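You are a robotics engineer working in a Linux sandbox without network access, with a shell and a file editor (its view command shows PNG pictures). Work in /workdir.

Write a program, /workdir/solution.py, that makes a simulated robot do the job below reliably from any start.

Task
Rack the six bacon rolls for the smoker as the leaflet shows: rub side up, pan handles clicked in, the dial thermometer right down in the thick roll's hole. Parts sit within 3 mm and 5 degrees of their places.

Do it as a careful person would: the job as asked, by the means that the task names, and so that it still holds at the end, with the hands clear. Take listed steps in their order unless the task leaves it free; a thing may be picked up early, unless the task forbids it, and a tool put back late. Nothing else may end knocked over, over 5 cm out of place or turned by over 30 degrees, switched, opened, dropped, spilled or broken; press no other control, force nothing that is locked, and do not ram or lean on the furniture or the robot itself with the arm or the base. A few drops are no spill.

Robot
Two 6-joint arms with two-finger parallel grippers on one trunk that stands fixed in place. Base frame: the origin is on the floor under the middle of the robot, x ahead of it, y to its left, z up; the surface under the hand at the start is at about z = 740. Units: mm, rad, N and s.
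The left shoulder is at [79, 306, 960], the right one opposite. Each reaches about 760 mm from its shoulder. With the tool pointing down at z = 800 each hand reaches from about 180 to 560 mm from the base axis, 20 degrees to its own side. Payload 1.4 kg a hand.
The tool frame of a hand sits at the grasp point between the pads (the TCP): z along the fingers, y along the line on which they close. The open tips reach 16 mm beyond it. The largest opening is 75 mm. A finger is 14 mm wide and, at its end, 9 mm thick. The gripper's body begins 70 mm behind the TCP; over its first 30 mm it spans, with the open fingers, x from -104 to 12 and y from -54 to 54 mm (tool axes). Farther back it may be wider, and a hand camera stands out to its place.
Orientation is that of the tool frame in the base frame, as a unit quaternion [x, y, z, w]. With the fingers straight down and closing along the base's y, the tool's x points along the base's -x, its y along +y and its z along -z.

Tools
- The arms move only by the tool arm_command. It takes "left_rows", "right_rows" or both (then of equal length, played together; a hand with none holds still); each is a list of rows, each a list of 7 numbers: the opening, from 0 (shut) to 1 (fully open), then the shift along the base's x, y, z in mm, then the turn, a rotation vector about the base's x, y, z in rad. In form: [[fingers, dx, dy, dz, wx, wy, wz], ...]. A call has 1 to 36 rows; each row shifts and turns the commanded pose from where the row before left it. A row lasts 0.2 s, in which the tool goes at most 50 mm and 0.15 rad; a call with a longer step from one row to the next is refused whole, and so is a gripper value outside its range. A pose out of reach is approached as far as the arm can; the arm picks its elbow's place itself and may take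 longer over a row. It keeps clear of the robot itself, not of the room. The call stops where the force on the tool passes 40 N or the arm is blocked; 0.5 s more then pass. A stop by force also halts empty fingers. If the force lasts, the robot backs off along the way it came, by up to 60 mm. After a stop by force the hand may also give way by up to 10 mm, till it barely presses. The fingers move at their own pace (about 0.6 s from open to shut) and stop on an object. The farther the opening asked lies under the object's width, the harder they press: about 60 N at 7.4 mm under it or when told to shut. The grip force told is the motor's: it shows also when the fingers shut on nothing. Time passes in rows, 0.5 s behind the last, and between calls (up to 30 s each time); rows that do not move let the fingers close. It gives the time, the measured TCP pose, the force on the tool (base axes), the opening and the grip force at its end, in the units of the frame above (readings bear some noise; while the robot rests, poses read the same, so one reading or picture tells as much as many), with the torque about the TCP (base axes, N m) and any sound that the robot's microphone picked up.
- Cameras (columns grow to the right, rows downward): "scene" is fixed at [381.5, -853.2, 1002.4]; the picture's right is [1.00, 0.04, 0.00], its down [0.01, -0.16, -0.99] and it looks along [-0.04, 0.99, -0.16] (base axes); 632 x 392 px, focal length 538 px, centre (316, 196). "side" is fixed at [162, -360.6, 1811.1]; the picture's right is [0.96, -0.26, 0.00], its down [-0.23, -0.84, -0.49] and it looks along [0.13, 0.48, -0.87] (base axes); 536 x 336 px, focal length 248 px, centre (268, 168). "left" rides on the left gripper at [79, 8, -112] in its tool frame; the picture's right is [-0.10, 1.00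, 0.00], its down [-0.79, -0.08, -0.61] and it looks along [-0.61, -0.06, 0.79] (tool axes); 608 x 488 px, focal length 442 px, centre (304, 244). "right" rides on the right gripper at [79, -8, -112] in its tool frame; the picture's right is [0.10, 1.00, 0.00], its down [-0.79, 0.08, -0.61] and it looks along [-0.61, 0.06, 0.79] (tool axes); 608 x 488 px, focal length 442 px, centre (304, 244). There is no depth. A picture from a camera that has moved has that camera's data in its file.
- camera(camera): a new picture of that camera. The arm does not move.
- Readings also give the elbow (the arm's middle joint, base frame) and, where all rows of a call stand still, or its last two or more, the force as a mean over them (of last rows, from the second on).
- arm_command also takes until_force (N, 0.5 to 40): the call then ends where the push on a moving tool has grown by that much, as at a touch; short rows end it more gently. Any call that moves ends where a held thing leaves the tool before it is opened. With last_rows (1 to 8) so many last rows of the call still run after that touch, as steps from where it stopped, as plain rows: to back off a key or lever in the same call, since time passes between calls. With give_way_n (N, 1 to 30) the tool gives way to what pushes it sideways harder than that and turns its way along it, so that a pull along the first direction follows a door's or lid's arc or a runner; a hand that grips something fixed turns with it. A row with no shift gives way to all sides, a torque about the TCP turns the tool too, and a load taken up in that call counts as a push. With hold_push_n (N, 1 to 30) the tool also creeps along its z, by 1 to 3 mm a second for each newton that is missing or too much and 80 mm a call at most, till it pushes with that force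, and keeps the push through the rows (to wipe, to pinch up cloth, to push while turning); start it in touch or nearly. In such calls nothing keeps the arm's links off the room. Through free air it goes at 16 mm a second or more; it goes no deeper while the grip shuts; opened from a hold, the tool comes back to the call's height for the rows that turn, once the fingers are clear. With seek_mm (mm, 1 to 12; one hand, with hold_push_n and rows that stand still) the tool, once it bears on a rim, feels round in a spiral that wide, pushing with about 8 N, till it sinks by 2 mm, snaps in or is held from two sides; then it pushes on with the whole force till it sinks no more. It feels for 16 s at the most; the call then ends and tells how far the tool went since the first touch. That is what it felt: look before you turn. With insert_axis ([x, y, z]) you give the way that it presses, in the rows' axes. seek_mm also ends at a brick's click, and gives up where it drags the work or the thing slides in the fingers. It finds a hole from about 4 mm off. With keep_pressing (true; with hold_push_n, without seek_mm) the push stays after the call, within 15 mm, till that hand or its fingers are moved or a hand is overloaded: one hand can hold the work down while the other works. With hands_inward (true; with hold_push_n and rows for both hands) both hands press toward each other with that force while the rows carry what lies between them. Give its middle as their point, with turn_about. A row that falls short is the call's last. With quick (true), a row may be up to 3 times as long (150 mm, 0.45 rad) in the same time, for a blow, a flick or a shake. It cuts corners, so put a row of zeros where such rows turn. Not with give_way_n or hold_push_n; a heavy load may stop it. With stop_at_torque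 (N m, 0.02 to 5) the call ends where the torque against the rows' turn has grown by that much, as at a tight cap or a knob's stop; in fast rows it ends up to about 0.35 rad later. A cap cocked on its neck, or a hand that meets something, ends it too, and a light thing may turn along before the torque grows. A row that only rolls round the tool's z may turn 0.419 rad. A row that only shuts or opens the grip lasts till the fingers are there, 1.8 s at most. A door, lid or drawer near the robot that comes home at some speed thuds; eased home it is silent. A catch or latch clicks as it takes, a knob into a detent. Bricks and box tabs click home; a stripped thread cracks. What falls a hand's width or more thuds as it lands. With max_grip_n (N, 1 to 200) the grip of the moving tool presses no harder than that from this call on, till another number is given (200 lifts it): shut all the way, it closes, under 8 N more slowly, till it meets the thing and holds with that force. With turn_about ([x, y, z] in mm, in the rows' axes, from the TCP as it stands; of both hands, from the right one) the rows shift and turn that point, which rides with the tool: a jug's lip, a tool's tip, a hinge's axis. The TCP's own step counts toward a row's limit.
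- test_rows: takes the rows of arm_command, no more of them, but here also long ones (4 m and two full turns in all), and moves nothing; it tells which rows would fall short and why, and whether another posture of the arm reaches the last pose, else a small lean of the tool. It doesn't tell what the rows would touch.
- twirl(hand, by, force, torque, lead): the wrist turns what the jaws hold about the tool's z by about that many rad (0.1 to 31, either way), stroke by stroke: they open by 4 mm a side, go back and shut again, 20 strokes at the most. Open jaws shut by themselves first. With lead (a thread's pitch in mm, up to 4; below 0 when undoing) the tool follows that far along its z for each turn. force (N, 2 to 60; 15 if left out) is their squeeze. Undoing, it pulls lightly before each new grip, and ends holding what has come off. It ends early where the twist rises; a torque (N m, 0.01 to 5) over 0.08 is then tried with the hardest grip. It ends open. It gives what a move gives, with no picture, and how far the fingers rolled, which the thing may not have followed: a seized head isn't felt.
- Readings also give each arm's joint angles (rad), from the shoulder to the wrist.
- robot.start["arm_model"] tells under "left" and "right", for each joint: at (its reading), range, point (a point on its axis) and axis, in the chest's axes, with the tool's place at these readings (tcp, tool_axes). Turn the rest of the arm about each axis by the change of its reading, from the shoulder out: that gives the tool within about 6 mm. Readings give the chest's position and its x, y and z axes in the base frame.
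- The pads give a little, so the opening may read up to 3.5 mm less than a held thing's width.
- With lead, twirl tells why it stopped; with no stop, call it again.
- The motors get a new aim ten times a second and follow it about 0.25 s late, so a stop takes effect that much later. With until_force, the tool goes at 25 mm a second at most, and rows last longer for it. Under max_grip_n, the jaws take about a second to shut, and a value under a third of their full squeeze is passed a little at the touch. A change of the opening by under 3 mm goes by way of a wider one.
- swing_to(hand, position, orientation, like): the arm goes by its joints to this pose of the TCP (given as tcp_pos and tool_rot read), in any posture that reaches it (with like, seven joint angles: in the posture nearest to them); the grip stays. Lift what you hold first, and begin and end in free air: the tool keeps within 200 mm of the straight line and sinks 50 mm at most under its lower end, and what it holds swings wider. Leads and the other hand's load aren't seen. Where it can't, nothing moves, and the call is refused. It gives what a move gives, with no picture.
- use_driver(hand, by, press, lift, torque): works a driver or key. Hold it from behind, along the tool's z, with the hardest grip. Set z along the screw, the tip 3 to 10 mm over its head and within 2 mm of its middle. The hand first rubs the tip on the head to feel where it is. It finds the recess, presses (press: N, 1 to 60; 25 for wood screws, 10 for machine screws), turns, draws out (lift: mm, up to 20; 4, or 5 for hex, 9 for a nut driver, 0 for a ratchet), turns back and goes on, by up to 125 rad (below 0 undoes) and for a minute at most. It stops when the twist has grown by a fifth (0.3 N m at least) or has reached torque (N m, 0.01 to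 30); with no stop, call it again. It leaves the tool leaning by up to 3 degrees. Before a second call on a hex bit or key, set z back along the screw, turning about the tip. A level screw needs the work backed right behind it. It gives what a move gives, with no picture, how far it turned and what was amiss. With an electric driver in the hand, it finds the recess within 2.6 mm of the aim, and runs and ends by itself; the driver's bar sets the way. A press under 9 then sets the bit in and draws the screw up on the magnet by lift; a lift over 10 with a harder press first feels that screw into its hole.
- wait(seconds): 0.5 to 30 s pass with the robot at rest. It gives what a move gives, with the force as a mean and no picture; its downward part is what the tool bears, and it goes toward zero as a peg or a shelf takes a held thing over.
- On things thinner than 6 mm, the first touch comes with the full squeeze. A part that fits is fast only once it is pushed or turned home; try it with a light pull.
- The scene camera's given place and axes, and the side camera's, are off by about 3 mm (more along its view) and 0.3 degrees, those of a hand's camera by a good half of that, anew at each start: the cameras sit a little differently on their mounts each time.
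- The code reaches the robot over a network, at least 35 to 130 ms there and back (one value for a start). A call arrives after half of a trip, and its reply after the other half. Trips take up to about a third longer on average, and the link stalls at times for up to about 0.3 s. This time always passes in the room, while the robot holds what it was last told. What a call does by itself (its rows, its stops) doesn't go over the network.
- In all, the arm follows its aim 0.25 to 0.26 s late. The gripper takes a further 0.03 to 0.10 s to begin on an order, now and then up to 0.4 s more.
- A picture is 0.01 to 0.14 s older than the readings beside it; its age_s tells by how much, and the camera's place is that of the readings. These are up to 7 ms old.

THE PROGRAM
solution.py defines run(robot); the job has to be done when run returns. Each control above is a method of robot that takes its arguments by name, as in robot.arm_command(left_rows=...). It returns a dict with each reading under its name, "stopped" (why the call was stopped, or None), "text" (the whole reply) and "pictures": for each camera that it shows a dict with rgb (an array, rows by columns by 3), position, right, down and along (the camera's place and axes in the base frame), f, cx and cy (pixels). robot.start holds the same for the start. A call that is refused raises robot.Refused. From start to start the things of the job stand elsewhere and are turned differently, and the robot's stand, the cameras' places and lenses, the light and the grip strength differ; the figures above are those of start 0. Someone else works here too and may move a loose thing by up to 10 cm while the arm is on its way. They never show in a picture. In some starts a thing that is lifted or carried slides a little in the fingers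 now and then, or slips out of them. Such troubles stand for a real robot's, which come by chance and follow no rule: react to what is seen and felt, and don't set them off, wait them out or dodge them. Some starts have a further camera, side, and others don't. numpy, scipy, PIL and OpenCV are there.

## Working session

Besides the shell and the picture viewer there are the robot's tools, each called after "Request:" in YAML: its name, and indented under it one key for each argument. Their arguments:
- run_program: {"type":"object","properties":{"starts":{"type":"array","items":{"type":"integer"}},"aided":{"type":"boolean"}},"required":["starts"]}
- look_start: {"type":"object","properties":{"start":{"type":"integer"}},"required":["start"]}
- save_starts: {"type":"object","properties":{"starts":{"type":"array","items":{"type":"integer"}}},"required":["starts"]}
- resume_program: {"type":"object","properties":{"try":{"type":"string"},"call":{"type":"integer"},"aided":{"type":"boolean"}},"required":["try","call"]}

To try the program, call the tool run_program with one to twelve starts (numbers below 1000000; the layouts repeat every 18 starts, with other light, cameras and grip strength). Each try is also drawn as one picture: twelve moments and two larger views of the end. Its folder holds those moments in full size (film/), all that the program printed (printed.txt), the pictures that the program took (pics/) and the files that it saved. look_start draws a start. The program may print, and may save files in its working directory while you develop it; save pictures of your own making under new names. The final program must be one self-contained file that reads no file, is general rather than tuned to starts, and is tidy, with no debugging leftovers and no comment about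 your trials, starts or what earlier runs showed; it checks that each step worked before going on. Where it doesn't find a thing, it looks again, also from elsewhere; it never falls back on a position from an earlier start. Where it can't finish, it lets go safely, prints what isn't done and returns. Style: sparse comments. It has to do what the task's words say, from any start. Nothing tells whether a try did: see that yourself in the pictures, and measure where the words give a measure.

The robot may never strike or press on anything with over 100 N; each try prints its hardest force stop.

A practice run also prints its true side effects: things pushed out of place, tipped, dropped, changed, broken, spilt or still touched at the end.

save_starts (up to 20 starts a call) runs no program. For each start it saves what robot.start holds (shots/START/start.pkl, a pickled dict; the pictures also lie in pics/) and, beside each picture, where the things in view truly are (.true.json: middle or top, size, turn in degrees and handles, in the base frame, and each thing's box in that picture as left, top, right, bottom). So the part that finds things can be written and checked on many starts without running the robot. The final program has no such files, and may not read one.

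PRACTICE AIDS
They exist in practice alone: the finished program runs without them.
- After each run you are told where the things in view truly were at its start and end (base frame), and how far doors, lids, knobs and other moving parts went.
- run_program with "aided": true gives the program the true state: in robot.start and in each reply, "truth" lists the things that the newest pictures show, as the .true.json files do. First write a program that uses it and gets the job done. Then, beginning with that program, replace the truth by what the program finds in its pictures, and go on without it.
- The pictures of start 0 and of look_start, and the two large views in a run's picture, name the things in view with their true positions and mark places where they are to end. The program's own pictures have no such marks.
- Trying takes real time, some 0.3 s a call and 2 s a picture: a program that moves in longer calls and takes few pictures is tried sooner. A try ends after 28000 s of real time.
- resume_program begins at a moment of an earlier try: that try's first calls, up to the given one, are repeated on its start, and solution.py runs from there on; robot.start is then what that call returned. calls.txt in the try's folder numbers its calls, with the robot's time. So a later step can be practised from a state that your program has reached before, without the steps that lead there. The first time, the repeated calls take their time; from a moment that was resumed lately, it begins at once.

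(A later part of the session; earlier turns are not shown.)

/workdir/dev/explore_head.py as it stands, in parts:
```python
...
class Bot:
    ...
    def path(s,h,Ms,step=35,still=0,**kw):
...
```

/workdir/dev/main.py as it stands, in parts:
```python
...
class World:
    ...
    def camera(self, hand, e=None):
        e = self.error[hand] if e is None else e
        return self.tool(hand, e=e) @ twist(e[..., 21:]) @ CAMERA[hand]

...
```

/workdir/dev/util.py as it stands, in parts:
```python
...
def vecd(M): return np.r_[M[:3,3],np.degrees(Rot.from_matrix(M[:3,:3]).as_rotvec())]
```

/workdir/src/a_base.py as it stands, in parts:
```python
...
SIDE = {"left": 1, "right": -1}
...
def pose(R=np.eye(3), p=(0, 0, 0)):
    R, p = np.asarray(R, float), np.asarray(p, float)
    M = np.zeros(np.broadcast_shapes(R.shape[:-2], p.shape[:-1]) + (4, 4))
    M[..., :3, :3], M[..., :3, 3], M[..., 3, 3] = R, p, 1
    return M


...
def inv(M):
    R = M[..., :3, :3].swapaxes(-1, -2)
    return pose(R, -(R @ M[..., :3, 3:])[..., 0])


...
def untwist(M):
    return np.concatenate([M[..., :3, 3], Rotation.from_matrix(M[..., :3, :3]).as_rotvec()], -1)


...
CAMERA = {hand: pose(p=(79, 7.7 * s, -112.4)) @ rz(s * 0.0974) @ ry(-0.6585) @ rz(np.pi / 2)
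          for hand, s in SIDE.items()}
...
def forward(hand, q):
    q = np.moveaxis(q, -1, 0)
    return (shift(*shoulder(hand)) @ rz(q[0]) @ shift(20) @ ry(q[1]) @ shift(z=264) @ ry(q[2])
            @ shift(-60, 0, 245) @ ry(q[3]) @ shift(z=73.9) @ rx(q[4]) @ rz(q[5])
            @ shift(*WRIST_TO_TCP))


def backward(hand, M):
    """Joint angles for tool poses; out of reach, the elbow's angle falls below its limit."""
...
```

```bash
cd /workdir && awk '/FILL thermometer/,0' runs/011_start4/notes.txt | cut -c1-200 | sed 's/slim[0-9] [0-9./*]*\( ([^)]*)\)\?,\? \?//g'; grep '=> off' runs/011_start4/notes.txt; tail -5 runs/011_start4/calls.txt; python - <<'EOF'
import pickle
L=pickle.load(open('runs/011_start4/log.pkl','rb'))
for t in L['sees'][-1]['truth']: print(t)
EOF
```

```text
FILL thermometer
PICK ther left w=47 at [524.3 257.6 839.1] z=[0.33, 0.09, -0.94] y=[-0.26, 0.97, -0.0]
 #471 l 0.1s ther 0.87/0.8
 #473 l 0.1s meatB 0.97/0.2, ther 0.90/0.8
 #476 l 0.2s meatB 0.98/0.3, ther 0.91/0.8
 #481 l 0.1s ther 0.69/0.7 (2.6,1.2,-2.2;0,-0)
PUT ther w=45.1 final=True at [313.9  44.2 848.1] z=[0.25, 0.22, -0.94] intool [-3.5  0.1  4.4]
 #483 l 0.7s pan 0.94/0.2, meatB 0.97/0.4, thick 0.77/0.4 (0.4,-0.2,1.4;-0,1), ther 0.86/0.6 (2.0,1.4,0.0;0,-0), 
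     m#484 [ 0.1 -2.1 46.  -0.1 -0.4  0.4] F [-0.9, 0.2, 0.5]
     m#485 [ 0.3  0.2 44.4  0.1  0.3 -0.1] F [1.8, -0.8, -0.6]
 #486 l 0.6s meatB 0.96/0.5, thick 0.79/0.6 (0.4,-0.3,1.4;-1,1), ther 0.88/0.6 (1.8,1.5,-0.7;0,-1), 
     m#487 [ 1.   0.3 41.3 -0.4  0.1  0.2] F [-0.4, -0.5, 0.9]
     m#488 [-0.5  0.3 40.7  0.   0.1  0. ] F [-0.8, -0.4, 0.8]
     m#489 [-0.1  0.5 39.9  0.1  0.1  0.1] F [-1.5, 0.0, 0.3]
     m#490 [-0.5  0.2 39.6  0.1 -0.  -0.4] F [0.3, 1.1, -1.2]
     m#491 [ 0.4 -1.7 40.8  0.1 -0.   0.1] F [0.1, 1.2, 0.3]
     m#492 [ 0.3  1.  39.2  0.3 -0.  -0.1] F [1.0, -2.2, -0.5]
     m#493 [ 0.3  1.  39.2 -0.1 -0.1 -0.1] F [0.4, -0.4, 0.0]
 #494 l 0.6s meatB 0.98/0.5, thick 0.79/0.6 (0.3,-0.3,1.4;-1,1), ther 0.89/0.6 (1.6,0.7,-0.7;0,-1), 
     m#495 [-0.1  0.2 40.5 -0.5  0.  -0. ] F [-0.4, 0.3, -0.3]
     m#496 [ 0.1 -0.3 40.2 -0.1 -0.  -0.1] F [-1.7, 1.8, 0.0]
 #497 l 0.7s meatB 0.96/0.5, thick 0.80/0.6 (0.3,-0.4,1.4;-1,1), ther 0.90/0.6 (2.0,0.8,-0.4;0,-1), 
     m#498 [ 0.5 -1.  39.6  0.2  0.1  0.1] F [0.0, 0.8, -0.3]
     m#499 [-0.2  0.  39.5  0.2  0.1  0.1] F [0.3, -0.4, -0.2]
     m#500 [-0.4  0.4 40.2  0.  -0.1  0. ] F [1.0, -0.3, 0.1]
     m#501 [-0.3 -0.3 40.1  0.1 -0.1 -0.1] F [0.4, 0.7, -0.9]
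     m#502 [-0.   0.2 39.9 -0.1  0.2  0. ] F [1.8, -0.7, 0.3]
 #503 l 0.7s meatB 0.96/0.5, thick 0.80/0.6 (0.3,-0.4,1.4;-1,1), ther 0.91/0.6 (2.3,1.8,-0.3;0,-1), 
     m#504 [-0.2  0.1 40.2 -0.2 -0.  -0.1] F [0.5, -0.7, -0.4]
     m#505 [ 0.1 -0.1 35.4  0.4 -0.1  0.3] F [-1.3, 0.5, -0.5]
     m#506 [ 0.7  0.3 32.  -0.5 -0.2 -0. ] F [2.0, -1.3, 0.9]
     m#507 [ 0.7  0.1 29.  -0.2 -0.1  0. ] F [-0.7, -0.1, 0.2]
     m#508 [ 0.4 -0.2 24.3  0.1 -0.2 -0. ] F [0.5, -1.0, -0.6]
     m#509 [-0.5 -0.2 19.7  0.1 -0.1 -0. ] F [0.5, 0.3, 0.2]
     m#510 [ 0.8 -0.1 16.7  0.3  0.2  0. ] F [0.1, -0.5, 0.5]
     m#511 [-0.1  0.  10.3  0.  -0.  -0. ] F [-0.7, -0.2, 0.9]
     m#512 [ 0.5  0.4  9.1  0.  -0.  -0. ] F [0.4, -0.1, 0.3]
     m#513 [ 0.7  0.3  4.7  0.  -0.   0.1] F [-0.4, 0.5, 0.8]
     m#514 [-0.7  0.1  2.1  0.1 -0.  -0.2] F [1.3, -1.8, 8.1]
     m#515 [ 0.3  0.8  0.7 -0.1 -0.1 -0.2] F [-1.2, -1.1, 18.8]
 #516 l 0.8s meatB 0.97/0.5, thick 0.84/0.7 (0.3,-0.4,1.3;-1,1), ther 0.85/0.5 (2.0,1.7,-0.7;0,-0), (-0.7,-0.2,1
 #519 l 0.8s pan 0.90/0.3, meatB 0.97/0.5, thick 0.82/0.3 (0.1,-0.5,1.3;-1,1), ther 0.89/0.8, 
  => off [ 1.5  3.   2.8 -2.   0.8 -0.2]
FILL left handle
PICK handle0 right w=19 at [ 525.4 -233.8  753.7] z=[0.15, -0.38, -0.91] y=[0.99, 0.03, 0.15]
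 #522 r 0.1s rackB 0.90/0.3, handle1 0.74/0.5 (1.8,0.3,-0.4;1,1)
 #524 r 0.1s handle0 0.58/0.2 (1.9,0.0,-0.1;1,1), rackB 0.87/0.2, handle1 0.67/0.4 (1.9,0.3,-0.6;1,1)
 #527 r 0.2s handle0 0.53/0.4* (2.1,-1.7,-0.9;1,1), rackB 0.90/0.2, handle1 0.65/0.5 (1.7,0.4,-0.4;1,1)
 #539 r 0.1s handle0 0.73/0.4 (2.2,-3.5,-3.7;0,3)
PUT handle0 w=17.5 final=True at [376.9 175.9 746. ] z=[0.42, 0.17, -0.89] intool [ 30.2 -12.3  73.2]
 #541 r 0.6s pan 0.95/0.2, meatB 0.99/0.3, rack0 0.86/0.2, handle0 0.71/0.4 (5.2,0.4,-3.1;-0,-2)
     m#542 [-1.   0.4 31.9  0.2  0.1 -0.1] F [2.6, 4.6, -1.0]
     m#543 [-0.7 -0.8 33.8  0.   0.1  0.1] F [-0.6, -1.3, -2.1]
 #544 r 0.5s pan 0.94/0.2, meatB 1.00/0.3, rack0 0.82/0.3, handle0 0.74/0.4 (4.1,1.0,-2.1;0,-3)
     m#545 [-0.4  1.5 28.8  0.2 -0.  -0.1] F [1.1, 4.6, -0.7]
     m#546 [ 0.7  0.9 27.8  0.1 -0.1  0. ] F [-0.5, -1.5, -1.4]
     m#547 [ 0.6 -0.9 28.  -0.3 -0.4  0. ] F [1.4, 1.9, -0.4]
     m#548 [-0.7 -2.1 29.9 -0.5  0.1  0.2] F [1.3, 2.2, -1.2]
     m#549 [ 0.2  0.8 28.5  0.1 -0.  -0.2] F [-0.8, -2.6, -1.9]
     m#550 [-0.1  0.1 28.   0.1  0.2 -0.1] F [-3.0, -5.2, -1.2]
 #551 r 0.5s meatB 0.99/0.3, rack0 0.85/0.3, handle0 0.74/0.4 (4.1,1.2,-2.9;-0,-3)
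     m#552 [-0.1 -0.  26.4 -0.   0.   0.2] F [2.5, 5.9, -0.5]
     m#553 [-0.  -1.1 30.   0.1 -0.  -0.1] F [2.3, 3.6, -0.6]
     m#554 [ 0.2  1.4 26.5  0.1 -0.  -0.1] F [1.8, 2.5, -0.5]
     m#555 [-0.3 -1.3 29.4 -0.3  0.2 -0.1] F [0.6, 2.2, 0.3]
     m#556 [-0.5  0.1 27.8  0.   0.1 -0. ] F [1.9, 4.2, -1.4]
 #557 r 0.5s meatB 0.99/0.3, rack0 0.87/0.3, handle0 0.74/0.4 (4.1,1.1,-2.6;-0,-2)
     m#558 [ 0.4  0.6 25.4  0.2 -0.1  0.3] F [-0.7, -3.1, 0.2]
     m#559 [-0.2 -0.7 19.7 -0.  -0.1  0.3] F [0.7, -0.1, 0.2]
     m#560 [-1.7 -0.6 15.7 -0.   0.3 -0.2] F [-4.1, -3.9, -0.5]
     m#561 [-1.7 -0.6 11.7 -0.1  0.4 -0.1] F [2.3, 3.0, 0.3]
     m#562 [-2.3 -0.3  8.8 -0.3  0.1 -0.2] F [-0.4, -1.6, -1.1]
     m#563 [-0.6 -1.4  5.  -0.4  0.1 -0.2] F [2.3, 2.7, 0.5]
     m#564 [-0.3 -1.3  1.3 -0.3  0.1 -0.2] F [0.0, -1.8, 0.0]
     m#565 [-0.9 -1.6 -1.9 -0.5  0.2 -0.3] F [2.6, 3.0, 5.7]
   #566 heard: snap F [3.3, 0.1, 4.5]
     m#566 [-2.5 -1.9 -4.3 -0.6  0.2 -0.1] F [3.3, 0.1, 4.5]
 #567 r 0.6s rack0 0.75/0.2, handle0 0.74/0.3 (2.8,1.5,-4.4;0,2)
   #569 heard: pop F [2.9, 1.6, 0.1]
 #570 r 0.6s meatB 0.99/0.3, rack0 0.85/0.3
  => off [-1.2 -1.6 -2.3 -0.2 -2.   0.4]
FILL right handle
PICK handle1 right w=19 at [ 534.7 -382.2  753.5] z=[-0.01, 0.01, -1.0] y=[-1.0, -0.04, 0.01]
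 #572 r 0.1s rackB 0.96/0.5
 #576 r 0.1s rackB 0.95/0.5 (1.3,0.1,-0.1;1,0)
 #579 r 0.1s rackB 0.94/0.2 (1.3,0.1,-0.1;1,0)
 #585 r 0.1s rackB 0.94/0.3 (1.3,0.0,-0.1;1,0), handle1 0.83/0.3 (1.3,0.6,-4.5;-1,2)
PUT handle1 w=17.3 final=True at [382.7 -99.9 746.1] z=[0.08, 0.01, -1.0] intool [ 2.2 -0.1 83.3]
 #587 r 0.9s rackB 0.95/0.2 (1.3,-0.0,-0.1;1,0), handle1 0.82/0.2 (2.4,-0
     m#588 [ 0.7  0.8 33.8  0.1  0.1 -0.1] F [0.7, -0.5, 1.4]
 #589 r 0.7s handle1 0.82/0.3 (2.4,-0.4,-4.1;-1,-4)
     m#590 [-0.7 -0.7 27.8 -0.  -0.2 -0.3] F [0.7, 0.1, -0.5]
     m#591 [-0.8 -1.4 26.6 -0.1  0.1  0.1] F [-1.0, -1.3, -0.1]
     m#592 [ 0.9  0.6 27.9 -0.  -0.2  0.3] F [-1.1, -0.2, 0.0]
     m#593 [-0.2 -0.  27.1 -0.  -0.  -0.2] F [0.8, 0.9, -0.4]
     m#594 [-0.4 -0.3 28.1 -0.  -0.  -0.3] F [0.1, -0.3, -0.5]
     m#595 [ 1.2  0.5 29.1 -0.  -0.2  0.1] F [-0.6, -1.0, -0.9]
     m#596 [-1.  -0.5 28.  -0.   0.2  0. ] F [-0.9, -1.1, 0.0]
 #597 r 0.9s handle1 0.81/0.3 (2.6,-0.2,-4.4;-1,-4)
     m#598 [ 0.6  0.8 27.4  0.1  0.1 -0. ] F [1.8, 1.3, -0.2]
     m#599 [-0.6 -0.2 27.5  0.   0.1 -0. ] F [1.2, 0.9, 0.3]
     m#600 [-1.4 -0.1 27.9 -0.   0.   0.3] F [-2.1, -1.7, -0.8]
     m#601 [ 1.5  0.3 29.6  0.1 -0.2 -0. ] F [-1.1, -0.3, 0.4]
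     m#602 [-0.1 -0.7 27.4  0.  -0.1 -0. ] F [1.1, 0.0, -0.5]
     m#603 [ 0.  -0.5 27.8  0.   0.  -0. ] F [-2.9, -1.1, 0.2]
     m#604 [ 0.5  0.6 27.9  0.  -0.1  0.1] F [-1.0, -0.1, -0.2]
 #605 r 0.7s handle1 0.86/0.3 (2.6,-1.0,-4.3;-1,-4)
     m#606 [ 0.5  0.5 28.  -0.  -0.1  0. ] F [-1.0, -1.4, -1.6]
     m#607 [-0.6  0.4 27.5 -0.  -0.   0.2] F [0.5, 0.3, -1.4]
     m#608 [-0.8 -0.  28.5 -0.1  0.3 -0.3] F [-1.2, 0.2, -0.3]
     m#609 [-0.9 -0.4 27.8 -0.1  0.1  0. ] F [-1.8, -0.5, 0.0]
     m#610 [ 1.1  0.  28.9 -0.1 -0.  -0.1] F [-2.4, -0.3, -1.2]
     m#611 [-0.4  0.1 27.1  0.1  0.1 -0.2] F [2.2, 0.5, -1.8]
     m#612 [-0.8 -0.1 28.1  0.   0.1  0.3] F [-0.6, -0.2, -0.1]
 #613 r 0.8s handle1 0.80/0.3 (2.4,-0.4,-4.2;-2,-4)
     m#614 [ 0.3 -0.1 27.4  0.  -0.3  0.3] F [1.2, 0.8, -1.4]
     m#615 [ 1.1  1.  27.3  0.1 -0.3 -0.1] F [-0.6, -0.9, -0.4]
     m#616 [ 0.5  0.2 28.5  0.   0.2 -0.1] F [1.7, 0.5, -0.4]
     m#617 [-1.  -0.7 27.5 -0.1  0.3 -0.1] F [2.5, 1.9, -0.9]
     m#618 [-0.4 -0.2 28.7 -0.2  0.1  0. ] F [-0.1, 0.6, -0.9]
     m#619 [ 1.   0.3 28.7  0.1 -0.3 -0.1] F [2.5, 0.6, -1.4]
     m#620 [ 0.8 -0.3 29.2  0.  -0.  -0.2] F [-1.2, -0.4, -0.8]
     m#621 [-0.7 -0.5 25.4  0.   0.1 -0.1] F [-0.3, -0.4, 1.5]
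     m#622 [ 0.   0.7 19.6 -0.1  0.1  0.3] F [-0.2, 0.7, 0.1]
     m#623 [-0.3 -1.  15.7  0.   0.1  0.3] F [0.4, 0.3, 0.8]
     m#624 [-0.3 -1.4 11.4 -0.1 -0.3 -0.3] F [-2.7, -1.6, -1.0]
     m#625 [-1.3 -0.8  9.8 -0.3 -0.  -0.3] F [-1.3, -2.2, 4.8]
     m#626 [-1.2 -0.8  3.  -0.3  0.4 -0.5] F [-0.6, 0.4, 1.9]
     m#627 [-1.2 -0.6  1.1 -0.2  0.4 -0.5] F [-0.9, -1.3, 4.3]
     m#628 [ 1.3  1.6 -2.4  0.4 -0.6 -0.1] F [1.6, -0.5, 10.8]
   #629 heard: snap F [-1.6, -2.6, 16.2]
     m#629 [ 2.8  1.2 -4.9  0.4 -0.1  0.2] F [-1.6, -2.6, 16.2]
     m#630 [ 1.   0.4 -7.1  0.3 -0.3  0.3] F [1.1, -4.1, 26.5]
 #631 r 1.3s 
 #634 r 0.8s rack0 0.91/0.2
  => off [ 2.2  0.9 -5.5  0.3 -0.2  0.1]
  => off [-1.5 -1.3 -0.9 -0.  -0.1 -0.1]
  => off [ 1.  -0.2  1.   0.2  0.6 -0.1]
  => off [ 2.6 -1.2 -1.7 -2.   0.5 -0.2]
  => off [ 1.2  0.2 -0.4 -1.3 -0.  -0.3]
  => off [ 1.5  0.9  0.3 -0.8  0.2 -0.2]
  => off [ 1.3  1.1  1.6 -1.   0.1  0.1]
  => off [ 0.9  0.2  2.2 -1.4 -0.4  0.2]
  => off [-0.   0.7  1.  -1.5 -0.5  0.7]
  => off [ 1.5  3.   2.8 -2.   0.8 -0.2]
  => off [-1.2 -1.6 -2.3 -0.2 -2.   0.4]
  => off [ 2.2  0.9 -5.5  0.3 -0.2  0.1]
632 671.8 s arm_command
633 674.0 s arm_command
634 674.1 s camera
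635 675.8 s arm_command
636 678.8 s arm_command
{'name': 'blue drip pan', 'centre': [365.0, 42.0, 755.0], 'size': [293.0, 246.0, 30.0], 'yaw': -90.0, 'tilt': 0, 'foot_top_z': [740.0, 770.0]}
{'name': 'wire cradle rack', 'centre': [305.0, 42.0, 757.0], 'size': [242.0, 114.0, 27.0], 'yaw': -90.0, 'tilt': 0, 'foot_top_z': [744.0, 771.0]}
{'name': 'wire cradle rack', 'centre': [426.0, 43.0, 757.0], 'size': [242.0, 114.0, 27.0], 'yaw': 90.0, 'tilt': 0, 'foot_top_z': [744.0, 771.0]}
{'name': 'slim bacon roll', 'centre': [426.0, -34.0, 776.0], 'size': [43.0, 102.0, 36.0], 'yaw': -90.0, 'tilt': 0, 'foot_top_z': [758.0, 794.0]}
{'name': 'slim bacon roll', 'centre': [306.0, -34.0, 776.0], 'size': [43.0, 102.0, 36.0], 'yaw': -90.0, 'tilt': 0, 'foot_top_z': [758.0, 794.0]}
{'name': 'slim bacon roll', 'centre': [426.0, 44.0, 776.0], 'size': [43.0, 102.0, 36.0], 'yaw': -90.0, 'tilt': 0, 'foot_top_z': [758.0, 794.0]}
{'name': 'slim bacon roll', 'centre': [306.0, 122.0, 776.0], 'size': [43.0, 102.0, 36.0], 'yaw': -90.0, 'tilt': 0, 'foot_top_z': [758.0, 794.0]}
{'name': 'slim bacon roll', 'centre': [427.0, 122.0, 776.0], 'size': [43.0, 102.0, 36.0], 'yaw': -90.0, 'tilt': 0, 'foot_top_z': [758.0, 794.0]}
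{'name': 'thick bacon roll', 'centre': [304.0, 43.0, 781.0], 'size': [54.0, 108.0, 46.0], 'yaw': -89.0, 'tilt': 0, 'foot_top_z': [758.0, 804.0]}
{'name': 'dial meat thermometer', 'centre': [303.0, 44.0, 810.0], 'size': [47.0, 47.0, 81.0], 'yaw': -59.0, 'tilt': 3, 'foot_top_z': [768.0, 853.0]}
{'name': 'red pan handle', 'centre': [365.0, 181.0, 789.0], 'size': [19.0, 92.0, 82.0], 'yaw': 90.0, 'tilt': 0, 'foot_top_z': [748.0, 829.0]}
{'name': 'red pan handle', 'centre': [365.0, -97.0, 789.0], 'size': [19.0, 92.0, 82.0], 'yaw': -90.0, 'tilt': 0, 'foot_top_z': [748.0, 830.0]}
{'name': 'rack board', 'centre': [377.0, -309.0, 758.0], 'size': [280.0, 330.0, 36.0], 'yaw': -89.0, 'tilt': 0, 'foot_top_z': [740.0, 776.0]}
{'name': 'white meat board', 'centre': [378.0, 344.0, 780.0], 'size': [245.0, 330.0, 80.0], 'yaw': -89.0, 'tilt': 0, 'foot_top_z': [740.0, 820.0]}
{'name': 'leaflet', 'centre': [670.0, -1.0, 873.0], 'size': [420.0, 193.0, 265.0], 'yaw': -87.0, 'tilt': 0, 'foot_top_z': [740.0, 1005.0]}
{'name': 'plywood work board', 'centre': [562.0, 11.0, 586.0], 'size': [620.0, 340.0, 12.0], 'yaw': -93.0, 'tilt': 0, 'foot_top_z': [580.0, 592.0]}
```

```bash
cd /workdir && cat > tmp/t2.py <<'EOF'
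import sys; sys.path.insert(0,'dev')
from replay import *
L=load('011_start4'); 
def rd(r,h): return pose(Rotation.from_quat(r[h+'_tool_rot']).as_matrix(), r[h+'_tcp_pos'])
st=pickle.load(open('shots/4/start.pkl','rb'))
cmd={h:rd(st,h) for h in SIDE}; sees={s['n']:s for s in L['sees']}; last={}
np.set_printoptions(precision=1,suppress=True,linewidth=220,formatter={'float':lambda x:f'{x:5.1f}'})
for n,name,kw,r in L['calls']:
    h='left' if 'left_rows' in kw else 'right'; rows=np.array(kw[h+'_rows']); c0=backward(h,cmd[h])
    for row in rows: cmd[h]=pose(Rotation.from_rotvec(row[4:]).as_matrix()@cmd[h][:3,:3],cmd[h][:3,3]+row[1:4])
    q=backward(h,rd(r,h)); c=backward(h,cmd[h])
    if 42<=n<=83:
        print(n,len(rows),'dc',(c-c0)*1e3,'dq',(q-last[h])*1e3,'c-q',(c-q)*1e3, ('pic '+str((readq(sees[n+1])-q)*1e3)) if n+1 in sees else '')
    last[h]=q
print(L['calls'][40][3]['text'])
EOF
python tmp/t2.py
```

```text
42 2 dc [ -0.4   1.8  87.1 -87.9   2.5  -3.9] dq [ -2.4  -2.5 100.4 -93.7  -0.3  -1.1] c-q [ -1.0   3.8  -6.5  -1.3   2.9  -7.8] 
43 1 dc [  2.0   3.3 -11.4   4.8   2.9  -2.8] dq [  2.3   1.3  -7.4   0.3   4.1  -4.8] c-q [ -1.3   5.9 -10.5   3.2   1.8  -5.8] pic [ -0.4   5.2 -13.6   8.8  -1.1  -0.4]
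45 1 dc [ -0.3   7.4   9.7 -14.2  -1.1   1.9] dq [ -0.1   3.7  13.2 -16.9  -0.0  -0.1] c-q [ -1.5   9.6 -14.0   5.8   0.6  -3.8] 
46 1 dc [ -0.2   3.8  -3.8   2.7  -1.1   2.0] dq [  0.5   2.2   0.0  -0.2  -2.1  -0.9] c-q [ -2.2  11.2 -17.8   8.7   1.6  -0.9] 
47 1 dc [ -0.7   1.7  -3.8   2.9   1.0   2.8] dq [  0.3   3.2  -4.5  -0.8   2.5   7.3] c-q [ -3.1   9.7 -17.1  12.4   0.1  -5.4] 
48 1 dc [ -1.0  -1.6   0.9   3.6  -1.4  -4.5] dq [ -1.7   0.4   0.3   5.5   1.5  -3.4] c-q [ -2.4   7.7 -16.5  10.5  -2.8  -6.5] 
49 1 dc [  0.8  -2.0   0.5  -1.9  -3.0  -1.1] dq [  0.7   1.8  -6.2   4.3  -4.1  -1.9] c-q [ -2.3   3.9  -9.8   4.3  -1.7  -5.8] 
50 1 dc [  0.0  -3.8   6.9  -6.3   1.1   0.8] dq [ -0.1  -0.7   0.5   0.2  -0.2  -3.0] c-q [ -2.2   0.8  -3.4  -2.2  -0.5  -2.0] 
51 1 dc [  0.2  -3.1   6.3  -6.5   1.3   3.7] dq [  1.8 -12.8  23.5 -18.6   2.5   1.9] c-q [ -3.8  10.5 -20.7  10.0  -1.7  -0.2] pic [ -1.6   4.8 -16.3  10.9  -1.1  -0.7]
53 1 dc [ -1.5  10.7 -19.1  13.4  -0.7   1.9] dq [ -0.9  -0.6   0.2  -1.9   0.3   6.3] c-q [ -4.4  21.8 -40.0  25.3  -2.8  -4.5] 
54 1 dc [ -0.6  11.6 -20.1  15.7  -1.0  -4.3] dq [ -2.7  27.9 -57.6  39.9  -2.7  -4.2] c-q [ -2.4   5.5  -2.4   1.0  -1.0  -4.6] 
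55 1 dc [  2.0 -17.0  39.2 -25.1   1.7  -0.2] dq [  1.1 -10.3  34.2 -15.9   1.8   0.9] c-q [ -1.5  -1.2   2.5  -8.2  -1.1  -5.6] 
56 1 dc [  0.9  -6.6   4.9  -9.2  -0.1  -1.0] dq [ -0.5  -4.7   2.6  -9.9  -1.8  -5.8] c-q [ -0.1  -3.1   4.8  -7.5   0.7  -0.9] 
57 1 dc [  1.4  -2.0   2.1   0.8   1.8   4.8] dq [  2.2  -7.1  12.8  -5.7   0.1  -0.6] c-q [ -0.9   2.0  -5.8  -1.1   2.4   4.5] 
58 1 dc [ -0.8   5.2 -10.7   6.5   1.8   5.4] dq [  0.8  -2.8   7.0  -6.2   4.5   6.3] c-q [ -2.5  10.1 -23.6  11.6  -0.2   3.6] 
59 1 dc [ -1.6   8.4 -18.4  13.0  -2.7  -0.9] dq [ -1.2  12.3 -32.6  16.2   0.4   4.6] c-q [ -2.9   6.1  -9.4   8.3  -3.3  -1.9] pic [  0.1   4.6 -12.5   8.7  -0.4   0.1]
61 1 dc [ -0.5  -4.9  16.1  -4.5  -3.3  -5.6] dq [ -2.9  -9.5  31.6 -10.3  -6.8  -1.4] c-q [ -0.5  10.7 -24.9  14.2   0.2  -6.1] 
62 1 dc [  2.4   5.1 -16.4   6.3   3.4  -4.2] dq [ -0.4  11.4 -34.3  15.2   1.8  -8.8] c-q [  2.2   4.4  -7.0   5.2   1.8  -1.5] 
63 1 dc [  2.8  -6.8  18.8  -9.4   1.6   4.6] dq [  4.5  -9.1  25.5 -10.6   0.2   2.9] c-q [  0.5   6.7 -13.7   6.4   3.2   0.1] 
64 1 dc [ -1.7   2.5  -7.1   1.3   1.5   1.6] dq [ -0.7   4.4 -14.9   2.5   0.3  -0.5] c-q [ -0.5   4.8  -5.9   5.2   4.4   2.3] 
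65 1 dc [ -1.0  -2.1   8.0  -1.3   1.2   2.2] dq [  0.4   4.8  -1.6   4.8   4.0   7.1] c-q [ -1.9  -2.1   3.7  -0.8   1.6  -2.7] 
66 1 dc [ -1.4  -6.8   9.5  -6.0  -2.8  -5.0] dq [ -1.6  -5.9   8.5  -4.6  -2.1  -1.4] c-q [ -1.8  -3.0   4.7  -2.2   0.9  -6.2] 
67 1 dc [  0.2  -1.0   1.1  -1.4  -0.7  -3.5] dq [  0.8  -1.8   2.4  -0.4  -0.3  -6.3] c-q [ -2.4  -2.1   3.4  -3.2   0.4  -3.5] pic [  0.4   8.9 -21.5  14.5  -0.5  -0.5]
69 1 dc [ -0.6   0.6  -0.6  -1.6  -0.6   2.8] dq [ -0.0   0.9  -2.2   1.3  -0.0  -0.0] c-q [ -3.0  -2.5   5.0  -6.1  -0.2  -0.7] 
70 1 dc [ -0.6  -0.4   1.6  -2.9  -0.6   2.8] dq [ -1.9  -0.3   1.0  -4.7   2.3   3.7] c-q [ -1.7  -2.5   5.5  -4.3  -3.0  -1.7] 
71 1 dc [  1.3  -0.1   0.5   1.8  -2.8  -1.0] dq [  2.6  -3.4   9.0  -3.7   0.0  -0.3] c-q [ -3.0   0.8  -3.0   1.2  -5.9  -2.4] 
72 1 dc [ -1.3   3.3  -8.6   5.5  -2.9  -0.7] dq [ -2.4  -3.8   2.9   0.7  -6.2  -0.7] c-q [ -1.8   7.9 -14.4   6.0  -2.5  -2.4] 
73 1 dc [  1.1   7.2 -11.7   5.0   3.3  -0.0] dq [  0.4   8.6 -21.3   8.7   0.3   1.9] c-q [ -1.2   6.5  -4.8   2.3   0.5  -4.3] 
74 1 dc [  0.7  -1.5  10.0  -3.9   3.0  -2.0] dq [  0.7  -4.8  27.0 -12.1   1.5  -2.5] c-q [ -1.2   9.8 -21.8  10.5   2.0  -3.8] 
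75 1 dc [ -0.0   3.6 -17.7   8.5   1.5   0.5] dq [  0.5   4.7 -28.2  13.5   0.5   0.7] c-q [ -1.7   8.7 -11.3   5.5   3.1  -4.1] 
76 2 dc [ -0.5   2.3  19.9 -17.8   1.1  -0.2] dq [ -0.3   7.3  12.9 -14.3  -0.3  -0.4] c-q [ -1.9   3.7  -4.4   2.0   4.5  -3.9] 
77 1 dc [ -0.2  -0.9  14.9 -15.6   1.4   0.2] dq [ -0.6  -6.3  29.8 -23.4   1.9  -0.7] c-q [ -1.5   9.1 -19.3   9.8   3.9  -3.0] 
78 1 dc [  0.4   9.9  -7.7  -3.9  -0.5   0.9] dq [  0.9  15.8 -25.2   5.3   0.3   0.9] c-q [ -1.9   3.1  -1.8   0.5   3.1  -3.0] 
79 2 dc [ -0.4  -1.4  24.7 -20.9  -0.8  -0.0] dq [ -0.8  -1.0  27.1 -20.1   1.8   1.8] c-q [ -1.6   2.7  -4.3  -0.3   0.6  -4.8] 
80 1 dc [  0.4   4.4   4.1 -12.2  -2.6  -1.8] dq [  2.7   5.0   1.4  -8.4   0.2  -0.1] c-q [ -3.9   2.1  -1.5  -4.1  -2.2  -6.6] 
81 2 dc [ -2.3   4.6   8.6 -14.9  -2.8  -1.7] dq [ -3.3   4.5   8.0 -16.6  -4.0  -0.2] c-q [ -2.9   2.2  -0.9  -2.4  -1.0  -8.1] 
82 2 dc [  1.0   5.5   6.2  -9.2   1.3  -1.6] dq [  0.5   4.5  -2.0  -0.5  -0.2  -2.4] c-q [ -2.4   3.2   7.3 -11.2   0.4  -7.3] 
83 2 dc [  0.5   6.9  12.7 -19.2   1.4   0.8] dq [  0.7  -1.2   9.7 -10.5   0.2   0.7] c-q [ -2.6  11.3  10.3 -19.9   1.7  -7.2] pic [ -0.3   2.8  -8.5   6.0  -0.5   0.5]
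time: 95.7
left_tcp_pos: [260.8, 431.8, 1000.0]
left_tool_rot: [-0.292, 0.956, -0.001, 0.0]
left_ft_force: [0.3, 0.6, 0.3]
left_moment: [0.02, 0.0, 0.0]
left_gripper_width: 75.1
left_gripper_force: 0.0
left_joint angles: [-0.583, 0.049, 0.0, 1.696, 1.398, 1.569, 0.01]
left_elbow: [85.4, 317.1, 1221.9]
right_tcp_pos: [421.8, 48.5, 796.6]
right_tool_rot: [-0.697, 0.715, 0.025, 0.051]
right_ft_force: [1.2, 1.4, -0.7]
right_moment: [-0.02, 0.02, 0.0]
right_gripper_width: 56.8
right_gripper_force: 55.9
right_joint angles: [0.81, 1.131, 0.0, 0.808, 1.098, 1.525, -0.731]
right_elbow: [236.8, -110.5, 1071.6]
right joints allow a turn about the tool's z of: [2.793, -1.222]
chest position: [0.1, -0.0, 960.0]
chest axes: [[1.0, 0.0, 0.0], [0.0, 1.0, 0.0], [0.0, 0.0, 1.0]]
```

```bash
cd /workdir && SC=0.9 C=3 python dev/replay.py 011_start4:527,539,557,567,570,613
```

```text
(no output)
```

```bash
cd /workdir && cat > tmp/t3.py <<'EOF'
import sys; sys.path.insert(0,'dev')
from replay import *
L=load('011_start4'); 
def rd(r,h): return pose(Rotation.from_quat(r[h+'_tool_rot']).as_matrix(), r[h+'_tcp_pos'])
st=pickle.load(open('shots/4/start.pkl','rb'))
cmd={h:rd(st,h) for h in SIDE}; sees={s['n']:s for s in L['sees']}; last={}
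np.set_printoptions(precision=1,suppress=True,linewidth=220,formatter={'float':lambda x:f'{x:5.1f}'})
def cam(d):
    u,_,v=np.linalg.svd(np.c_[d['right'],d['down'],d['along']]); return pose(u@v,d['position'])
for n,name,kw,r in L['calls']:
    h='left' if 'left_rows' in kw else 'right'; rows=np.array(kw[h+'_rows']); c0=cmd[h]
    for row in rows: cmd[h]=pose(Rotation.from_rotvec(row[4:]).as_matrix()@cmd[h][:3,:3],cmd[h][:3,3]+row[1:4])
    j=np.array(r[h+'_joint angles']); q=np.array([j[0],j[1],j[3],j[4],j[5]-np.pi/2,j[6]]); R=rd(r,h); b=backward(h,R)
    if 45<=n<=64 or 487<=n<=502:
        print(n,'dc',cmd[h][:3,3]-c0[:3,3],'c-m',cmd[h][:3,3]-R[:3,3],'j',j[[0,1,3,4,5,6]].round(3).tolist(),'b-j',(b-j[[0,1,3,4,5,6]])[[0,1]]*1e3,'left',r['left_tcp_pos'] if h=='right' else r['right_tcp_pos'], ('pic '+str(vecd(inv(R@CAMERA[h])@cam(sees[n+1]['data'])))) if n+1 in sees else '')
for k in (0,1,2,3,4,5):
    st=pickle.load(open(f'shots/{k}/start.pkl','rb'))
    print(k,[vecd(inv(rd(st,h)@CAMERA[h])@cam(st['pictures'][h])) for h in SIDE])
EOF
python tmp/t3.py
```

```text
45 dc [ -0.3  -0.2  -6.0] c-m [  1.4   0.0  -1.2] j [0.81, 1.134, 0.798, 1.103, 1.527, -0.73] b-j [ -1.1  -1.1] left [260.9, 431.8, 1000.0] 
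46 dc [ -0.3  -0.1  -0.9] c-m [  1.6  -0.3  -1.0] j [0.81, 1.134, 0.801, 1.101, 1.527, -0.73] b-j [ -0.6   1.1] left [260.8, 431.8, 1000.0] 
47 dc [  0.3  -0.3   0.2] c-m [  1.4  -1.1  -0.4] j [0.81, 1.14, 0.792, 1.103, 1.525, -0.724] b-j [ -0.3  -1.7] left [260.8, 431.8, 1000.0] 
48 dc [ -0.2  -0.8   0.6] c-m [  1.3  -0.0   0.3] j [0.808, 1.141, 0.791, 1.11, 1.529, -0.726] b-j [ -0.0  -2.3] left [260.8, 431.8, 1000.0] 
49 dc [ -0.1   1.1   0.8] c-m [  1.5   0.1   0.5] j [0.81, 1.14, 0.791, 1.11, 1.525, -0.73] b-j [ -1.3   0.5] left [260.8, 431.8, 1000.0] 
50 dc [  0.3   0.1   0.2] c-m [  1.7   0.2   0.4] j [0.81, 1.14, 0.791, 1.112, 1.525, -0.731] b-j [ -1.4  -0.2] left [260.8, 431.8, 1000.0] 
51 dc [  0.2   0.2  -0.0] c-m [  2.2  -0.1  -0.0] j [0.81, 1.129, 0.81, 1.096, 1.527, -0.73] b-j [  0.4  -2.1] left [260.9, 431.7, 1000.0] pic [ -1.2   1.1  -1.0  -0.1  -0.0   0.0]
53 dc [  0.5  -0.3  -0.4] c-m [  2.3  -0.4  -0.7] j [0.81, 1.129, 0.808, 1.096, 1.527, -0.724] b-j [ -0.5  -2.6] left [260.8, 431.8, 1000.0] 
54 dc [  0.1  -0.3  -0.6] c-m [  0.6  -1.1  -2.1] j [0.808, 1.157, 0.752, 1.133, 1.525, -0.726] b-j [ -1.1  -2.8] left [260.8, 431.8, 1000.0] 
55 dc [ -1.7  -0.7  -1.4] c-m [  1.7   0.7  -0.1] j [0.808, 1.147, 0.787, 1.117, 1.525, -0.726] b-j [ -0.0  -3.1] left [260.8, 431.8, 1000.0] 
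56 dc [  1.1   1.8   2.0] c-m [  0.9   0.6   0.3] j [0.808, 1.136, 0.799, 1.101, 1.525, -0.733] b-j [ -0.5   3.2] left [260.9, 431.7, 1000.0] 
57 dc [ -0.8  -0.0   0.5] c-m [  1.5   0.5   0.5] j [0.81, 1.131, 0.808, 1.098, 1.525, -0.731] b-j [ -0.3   1.1] left [260.8, 431.8, 1000.0] 
58 dc [  0.6  -0.1   0.2] c-m [  2.1   0.6   1.0] j [0.812, 1.129, 0.813, 1.093, 1.531, -0.726] b-j [ -1.5   0.3] left [260.8, 431.8, 1000.0] 
59 dc [  0.6   0.1   0.5] c-m [  0.4  -1.0  -0.7] j [0.81, 1.141, 0.78, 1.11, 1.529, -0.723] b-j [ -0.6   0.6] left [260.8, 431.8, 1000.0] pic [ -0.4   1.0  -0.3   0.0   0.0   0.0]
61 dc [ -1.7  -1.6  -1.6] c-m [  1.6   1.0   1.0] j [0.806, 1.133, 0.808, 1.101, 1.524, -0.724] b-j [  0.4  -0.9] left [260.8, 431.8, 1000.0] 
62 dc [  1.2   2.0   1.7] c-m [ -0.6   0.5  -0.4] j [0.806, 1.145, 0.775, 1.115, 1.525, -0.731] b-j [  0.0  -1.5] left [260.8, 431.8, 1000.0] 
63 dc [ -2.2  -0.4  -1.3] c-m [  1.0   0.6   0.2] j [0.812, 1.134, 0.803, 1.103, 1.525, -0.73] b-j [ -1.5   0.4] left [260.8, 431.8, 1000.0] 
64 dc [  1.5   0.1   0.6] c-m [  0.3  -1.0  -0.7] j [0.81, 1.141, 0.784, 1.11, 1.525, -0.731] b-j [ -0.2  -2.2] left [260.8, 431.8, 1000.0] 
487 dc [ -0.2  -0.5  -4.3] c-m [ -0.3  -0.1  -2.6] j [0.805, 0.356, 1.742, 1.089, 1.873, 1.663] b-j [-1609.1  -1.3] left [260.4, -432.0, 999.6] 
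488 dc [ -0.6  -0.8  -1.2] c-m [  0.3  -0.1  -3.3] j [0.808, 0.361, 1.737, 1.096, 1.876, 1.665] b-j [-1617.3   0.5] left [260.4, -432.0, 999.6] 
489 dc [  0.6  -0.1  -0.7] c-m [  0.7  -0.5  -3.2] j [0.808, 0.363, 1.737, 1.096, 1.876, 1.665] b-j [-1616.6   0.7] left [260.4, -432.0, 999.6] 
490 dc [  0.4  -0.4   0.1] c-m [  1.2  -0.5  -2.8] j [0.81, 0.363, 1.74, 1.089, 1.88, 1.66] b-j [-1620.4  -0.4] left [260.4, -432.0, 999.6] 
491 dc [  0.6   0.0   0.4] c-m [  0.0   0.7  -3.6] j [0.808, 0.368, 1.726, 1.098, 1.878, 1.665] b-j [-1617.4   2.5] left [260.4, -432.0, 999.6] 
492 dc [ -1.2   1.2  -0.8] c-m [  0.3  -0.3  -2.9] j [0.808, 0.363, 1.74, 1.093, 1.878, 1.665] b-j [-1616.4   1.3] left [260.4, -432.0, 999.6] 
493 dc [  0.3  -1.0   0.8] c-m [  0.6  -1.3  -2.0] j [0.808, 0.358, 1.749, 1.084, 1.878, 1.663] b-j [-1616.5   0.7] left [260.4, -432.0, 999.6] pic [  0.2  -0.1   0.9   0.1   0.0  -0.0]
495 dc [ -0.0  -1.6   1.0] c-m [  0.9  -1.4  -2.4] j [0.812, 0.358, 1.742, 1.087, 1.878, 1.667] b-j [-1624.2  -1.3] left [260.4, -432.0, 999.6] 
496 dc [  0.3  -0.1  -0.4] c-m [  0.6  -1.2  -2.6] j [0.812, 0.365, 1.733, 1.094, 1.881, 1.665] b-j [-1624.8  -0.8] left [260.4, -432.0, 999.6] pic [ -0.1  -0.4   0.8   0.0  -0.0   0.0]
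498 dc [ -0.5  -0.2  -0.5] c-m [ -0.3  -0.7  -2.3] j [0.815, 0.374, 1.726, 1.1, 1.883, 1.667] b-j [-1629.5  -0.4] left [260.4, -432.0, 999.6] 
499 dc [ -0.9   0.6   0.3] c-m [ -0.1  -0.6  -1.8] j [0.815, 0.372, 1.73, 1.098, 1.883, 1.667] b-j [-1630.8  -2.2] left [260.4, -432.0, 999.6] 
500 dc [  0.2   0.1   0.5] c-m [  0.4  -0.7  -2.1] j [0.817, 0.367, 1.733, 1.098, 1.887, 1.667] b-j [-1634.8  -2.1] left [260.4, -432.0, 999.6] 
501 dc [  0.6  -0.1  -0.2] c-m [  0.5  -0.4  -2.2] j [0.817, 0.368, 1.73, 1.098, 1.887, 1.667] b-j [-1634.8  -0.4] left [260.4, -432.0, 999.6] 
502 dc [  0.1   0.4  -0.1] c-m [  0.6  -0.5  -2.1] j [0.813, 0.365, 1.738, 1.091, 1.881, 1.665] b-j [-1626.6  -0.9] left [260.4, -432.0, 999.6] pic [  0.1  -0.4   1.2  -0.0  -0.0   0.0]
0 [array([  0.4,  -0.1,   0.5,   0.1,  -0.0,   0.0]), array([  0.4,   0.8,  -0.2,   0.1,  -0.0,  -0.0])]
1 [array([ -0.9,  -0.4,   0.2,   0.1,  -0.0,   0.0]), array([ -0.7,   0.4,  -1.1,   0.1,  -0.1,   0.1])]
2 [array([  0.4,  -0.5,   0.5,   0.1,   0.0,   0.0]), array([  0.4,   0.3,  -0.9,   0.1,   0.1,  -0.1])]
3 [array([  0.5,  -0.6,   0.3,   0.0,   0.1,  -0.0]), array([  0.5,   0.0,  -0.5,  -0.0,   0.1,  -0.1])]
4 [array([  0.3,  -0.3,   0.8,  -0.1,  -0.0,  -0.1]), array([  1.0,   0.8,  -0.7,   0.1,  -0.1,  -0.0])]
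5 [array([  0.4,   0.2,   0.6,   0.0,   0.0,  -0.1]), array([  0.2,   0.9,  -0.1,  -0.1,   0.0,  -0.1])]
```

View /workdir/tmp/m.png

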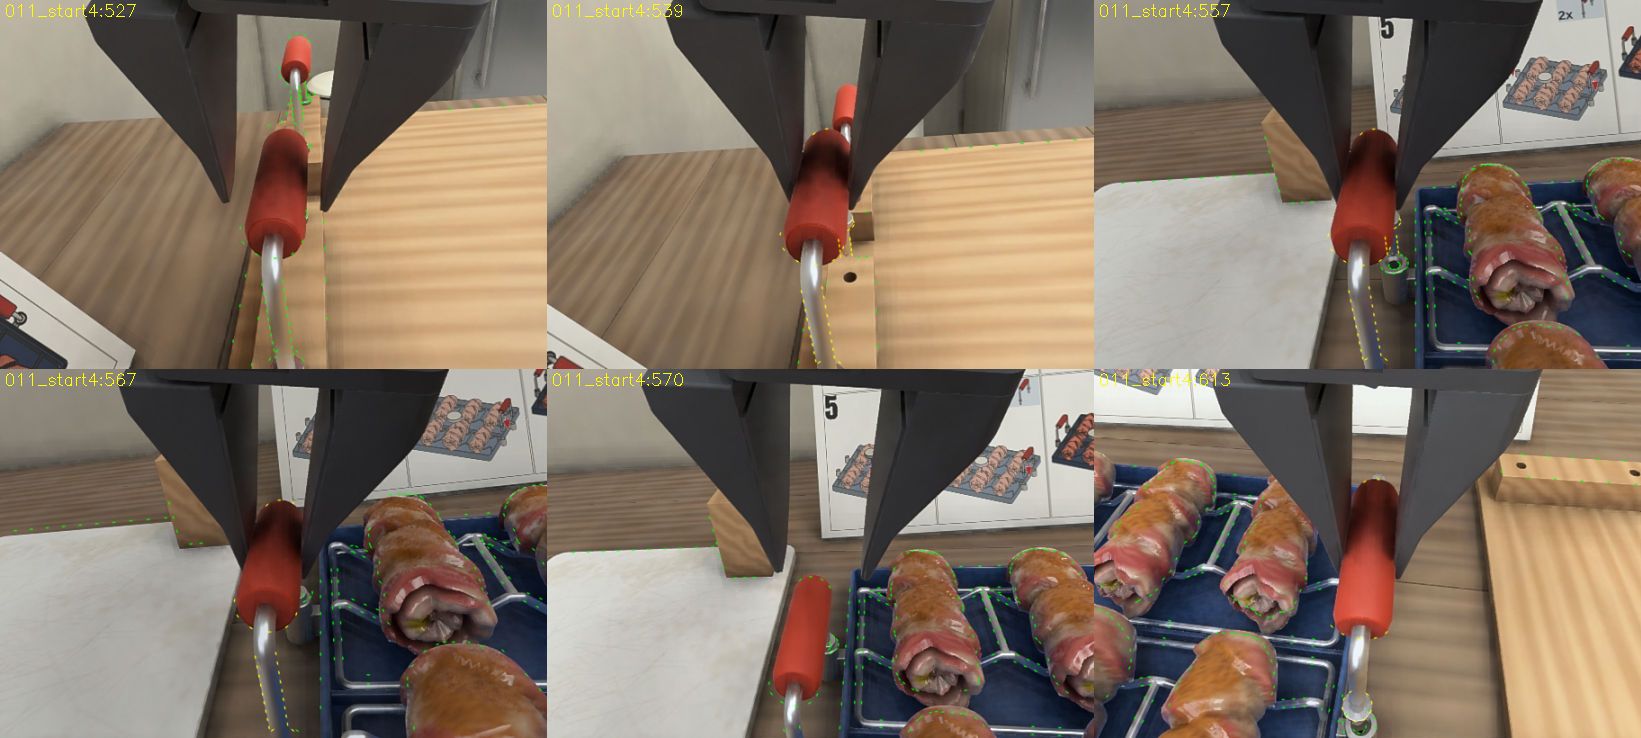

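```bash
cd /workdir && cat > tmp/t4.py <<'EOF'
import sys; sys.path.insert(0,'dev')
from replay import *
L=load('011_start4'); 
def rd(r,h): return pose(Rotation.from_quat(r[h+'_tool_rot']).as_matrix(), r[h+'_tcp_pos'])
sees={s['n']:s for s in L['sees']}
np.set_printoptions(precision=2,suppress=True,linewidth=220)
def cam(d):
    u,_,v=np.linalg.svd(np.c_[d['right'],d['down'],d['along']]); return pose(u@v,d['position'])
for h in SIDE:
    C=[(n,r) for n,name,kw,r in L['calls'] if h+'_rows' in kw]
    J=np.array([r[h+'_joint angles'] for n,r in C])[:,[0,1,3,4,5,6]]; B=np.array([backward(h,rd(r,h)) for n,r in C])
    fit=np.array([np.polyfit(J[:,k],B[:,k],1) for k in range(6)]); print(h,fit.T.round(4).tolist())
    sg=np.sign(fit[:,0]); off=np.round(fit[:,1]/(np.pi/2))*np.pi/2; Q=J*sg+off; F=forward(h,Q); R=np.array([rd(r,h) for n,r in C])
    e=untwist(inv(F)@R)*[1,1,1,1e3,1e3,1e3]; print(' tool-fk',e.mean(0),e.std(0))
    i=[k for k,(n,r) in enumerate(C) if n+1 in sees and sees[n+1]['hand']==h]; K=np.array([cam(sees[C[k][0]+1]['data'])@inv(CAMERA[h]) for k in i])
    e=untwist(inv(F[i])@K)*[1,1,1,1e3,1e3,1e3]; print(' cam-fk',e.mean(0),e.std(0))
    e=untwist(inv(R[i])@K)*[1,1,1,1e3,1e3,1e3]; print(' cam-tool',e.mean(0),e.std(0))
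    print(sorted(set(J[:,4].round(3)))[:30])
st=pickle.load(open('shots/4/start.pkl','rb')); print(st['arm_model']['left'])
EOF
python tmp/t4.py
```

```text
left [[-1.0005, 0.9989, 0.9987, 0.9993, -1.0001, -1.0004], [-0.0001, 0.0002, 0.0032, 0.0001, 1.5711, -0.0]]
 tool-fk [ 0.22 -0.01  0.    0.06  0.08  0.03] [0.27 0.26 0.27 1.11 1.22 1.05]
 cam-fk [-0.22  0.36  0.74  0.43  0.47  0.36] [0.39 0.29 0.29 0.84 1.13 0.78]
 cam-tool [-0.45  0.39  0.76  0.38  0.62  0.12] [0.3  0.23 0.23 0.92 0.88 0.78]
[np.float64(1.41), np.float64(1.412), np.float64(1.414), np.float64(1.417), np.float64(1.419), np.float64(1.422), np.float64(1.424), np.float64(1.426), np.float64(1.428), np.float64(1.429), np.float64(1.433), np.float64(1.435), np.float64(1.436), np.float64(1.438), np.float64(1.44), np.float64(1.442), np.float64(1.443), np.float64(1.445), np.float64(1.447), np.float64(1.449), np.float64(1.45), np.float64(1.452), np.float64(1.454), np.float64(1.456), np.float64(1.463), np.float64(1.464), np.float64(1.466), np.float64(1.468), np.float64(1.47), np.float64(1.471)]
right [[1.0, 0.9997, 0.9992, 0.9988, 1.0002, 1.0004], [-0.0, -0.0003, 0.002, 0.0005, -1.5711, 0.0001]]
 tool-fk [ 0.19  0.01 -0.   -0.03 -0.2   0.14] [0.29 0.29 0.26 1.03 1.14 1.09]
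 cam-fk [-0.2   0.11 -0.71  0.21  0.02 -0.12] [0.5  0.53 0.38 1.28 0.92 0.81]
 cam-tool [-0.4   0.08 -0.72  0.06  0.39 -0.27] [0.43 0.52 0.35 1.09 1.08 1.08]
[np.float64(1.417), np.float64(1.422), np.float64(1.522), np.float64(1.524), np.float64(1.525), np.float64(1.527), np.float64(1.529), np.float64(1.531), np.float64(1.569), np.float64(1.571), np.float64(1.574), np.float64(1.578), np.float64(1.581), np.float64(1.583), np.float64(1.587), np.float64(1.588), np.float64(1.59), np.float64(1.592), np.float64(1.595), np.float64(1.613), np.float64(1.614), np.float64(1.616), np.float64(1.618), np.float64(1.62), np.float64(1.621), np.float64(1.623), np.float64(1.67), np.float64(1.672), np.float64(1.677), np.float64(1.679)]
{'at': [-0.33004, 0.06039, 0.0, 1.57376, 1.51372, 1.57411, -0.32306], 'range': [[-2.58309, 3.01942], [-1.53589, 2.05949], [0.0, 0.0], [0.03491, 3.05433], [-1.53589, 1.53589], [0.03491, 3.10669], [-2.05949, 2.05949]], 'point': [[60.0, 300.0, -40.9], [78.9, 306.5, 0.0], [78.9, 306.5, 0.0], [94.0, 311.6, 263.5], [328.9, 392.1, 307.9], [365.8, 404.7, 233.6], [328.2, 392.0, 198.6]], 'axis': [[0.0, 0.0, -1.0], [-0.324, 0.946, 0.0], [0.0, 0.0, 0.0], [-0.324, 0.946, 0.0], [-0.324, 0.946, 0.0], [0.946, 0.324, -0.0063], [0.0071, -0.0011, 1.0]], 'slides': [False, False, False, False, False, False, False], 'tcp': [283.3, 391.8, 67.9], 'tool_axes': [[-1.0, -0.007, 0.0071], [-0.0069, 1.0, 0.0012], [-0.0071, 0.0011, -1.0]]}
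```

```bash
cd /workdir && cat > solution.py <<'EOF'
import numpy as np
np.set_printoptions(precision=1,suppress=True,linewidth=200,formatter={'float':lambda x:f'{x:5.1f}'})
def run(robot):
    h='right'; f=open('notes.txt','w')
    r=robot.camera(camera=h); print(list(r),file=f)
    def go(d,n=1,z=0,**k):
        return robot.arm_command(right_rows=[[0,*(np.array(d)/n),0,0,0]]*n+[[0]*7]*z,**k)
    r=go((0,0,10)); r=robot.wait(seconds=1); p=np.array(r['right_tcp_pos']); c=p.copy()
    for n in (1,4):
      for d in [(1,0,0),(1,0,0),(1,0,0),(-1,0,0),(-1,0,0),(-1,0,0),(0,.5,0),(0,.5,0),(0,.5,0),(0,-.5,0),(0,-.5,0),(0,-.5,0),(0,0,-4),(0,0,-4),(0,0,1),(0,0,1),(0,0,6)]:
        c=c+d; o=[np.array(go(d,n)['right_tcp_pos'])-c]
        for _ in range(3): o.append(np.array(robot.wait(seconds=.5)['right_tcp_pos'])-c)
        print(n,np.array(d,float),*o,file=f)
EOF
```

```text
(no output)
```

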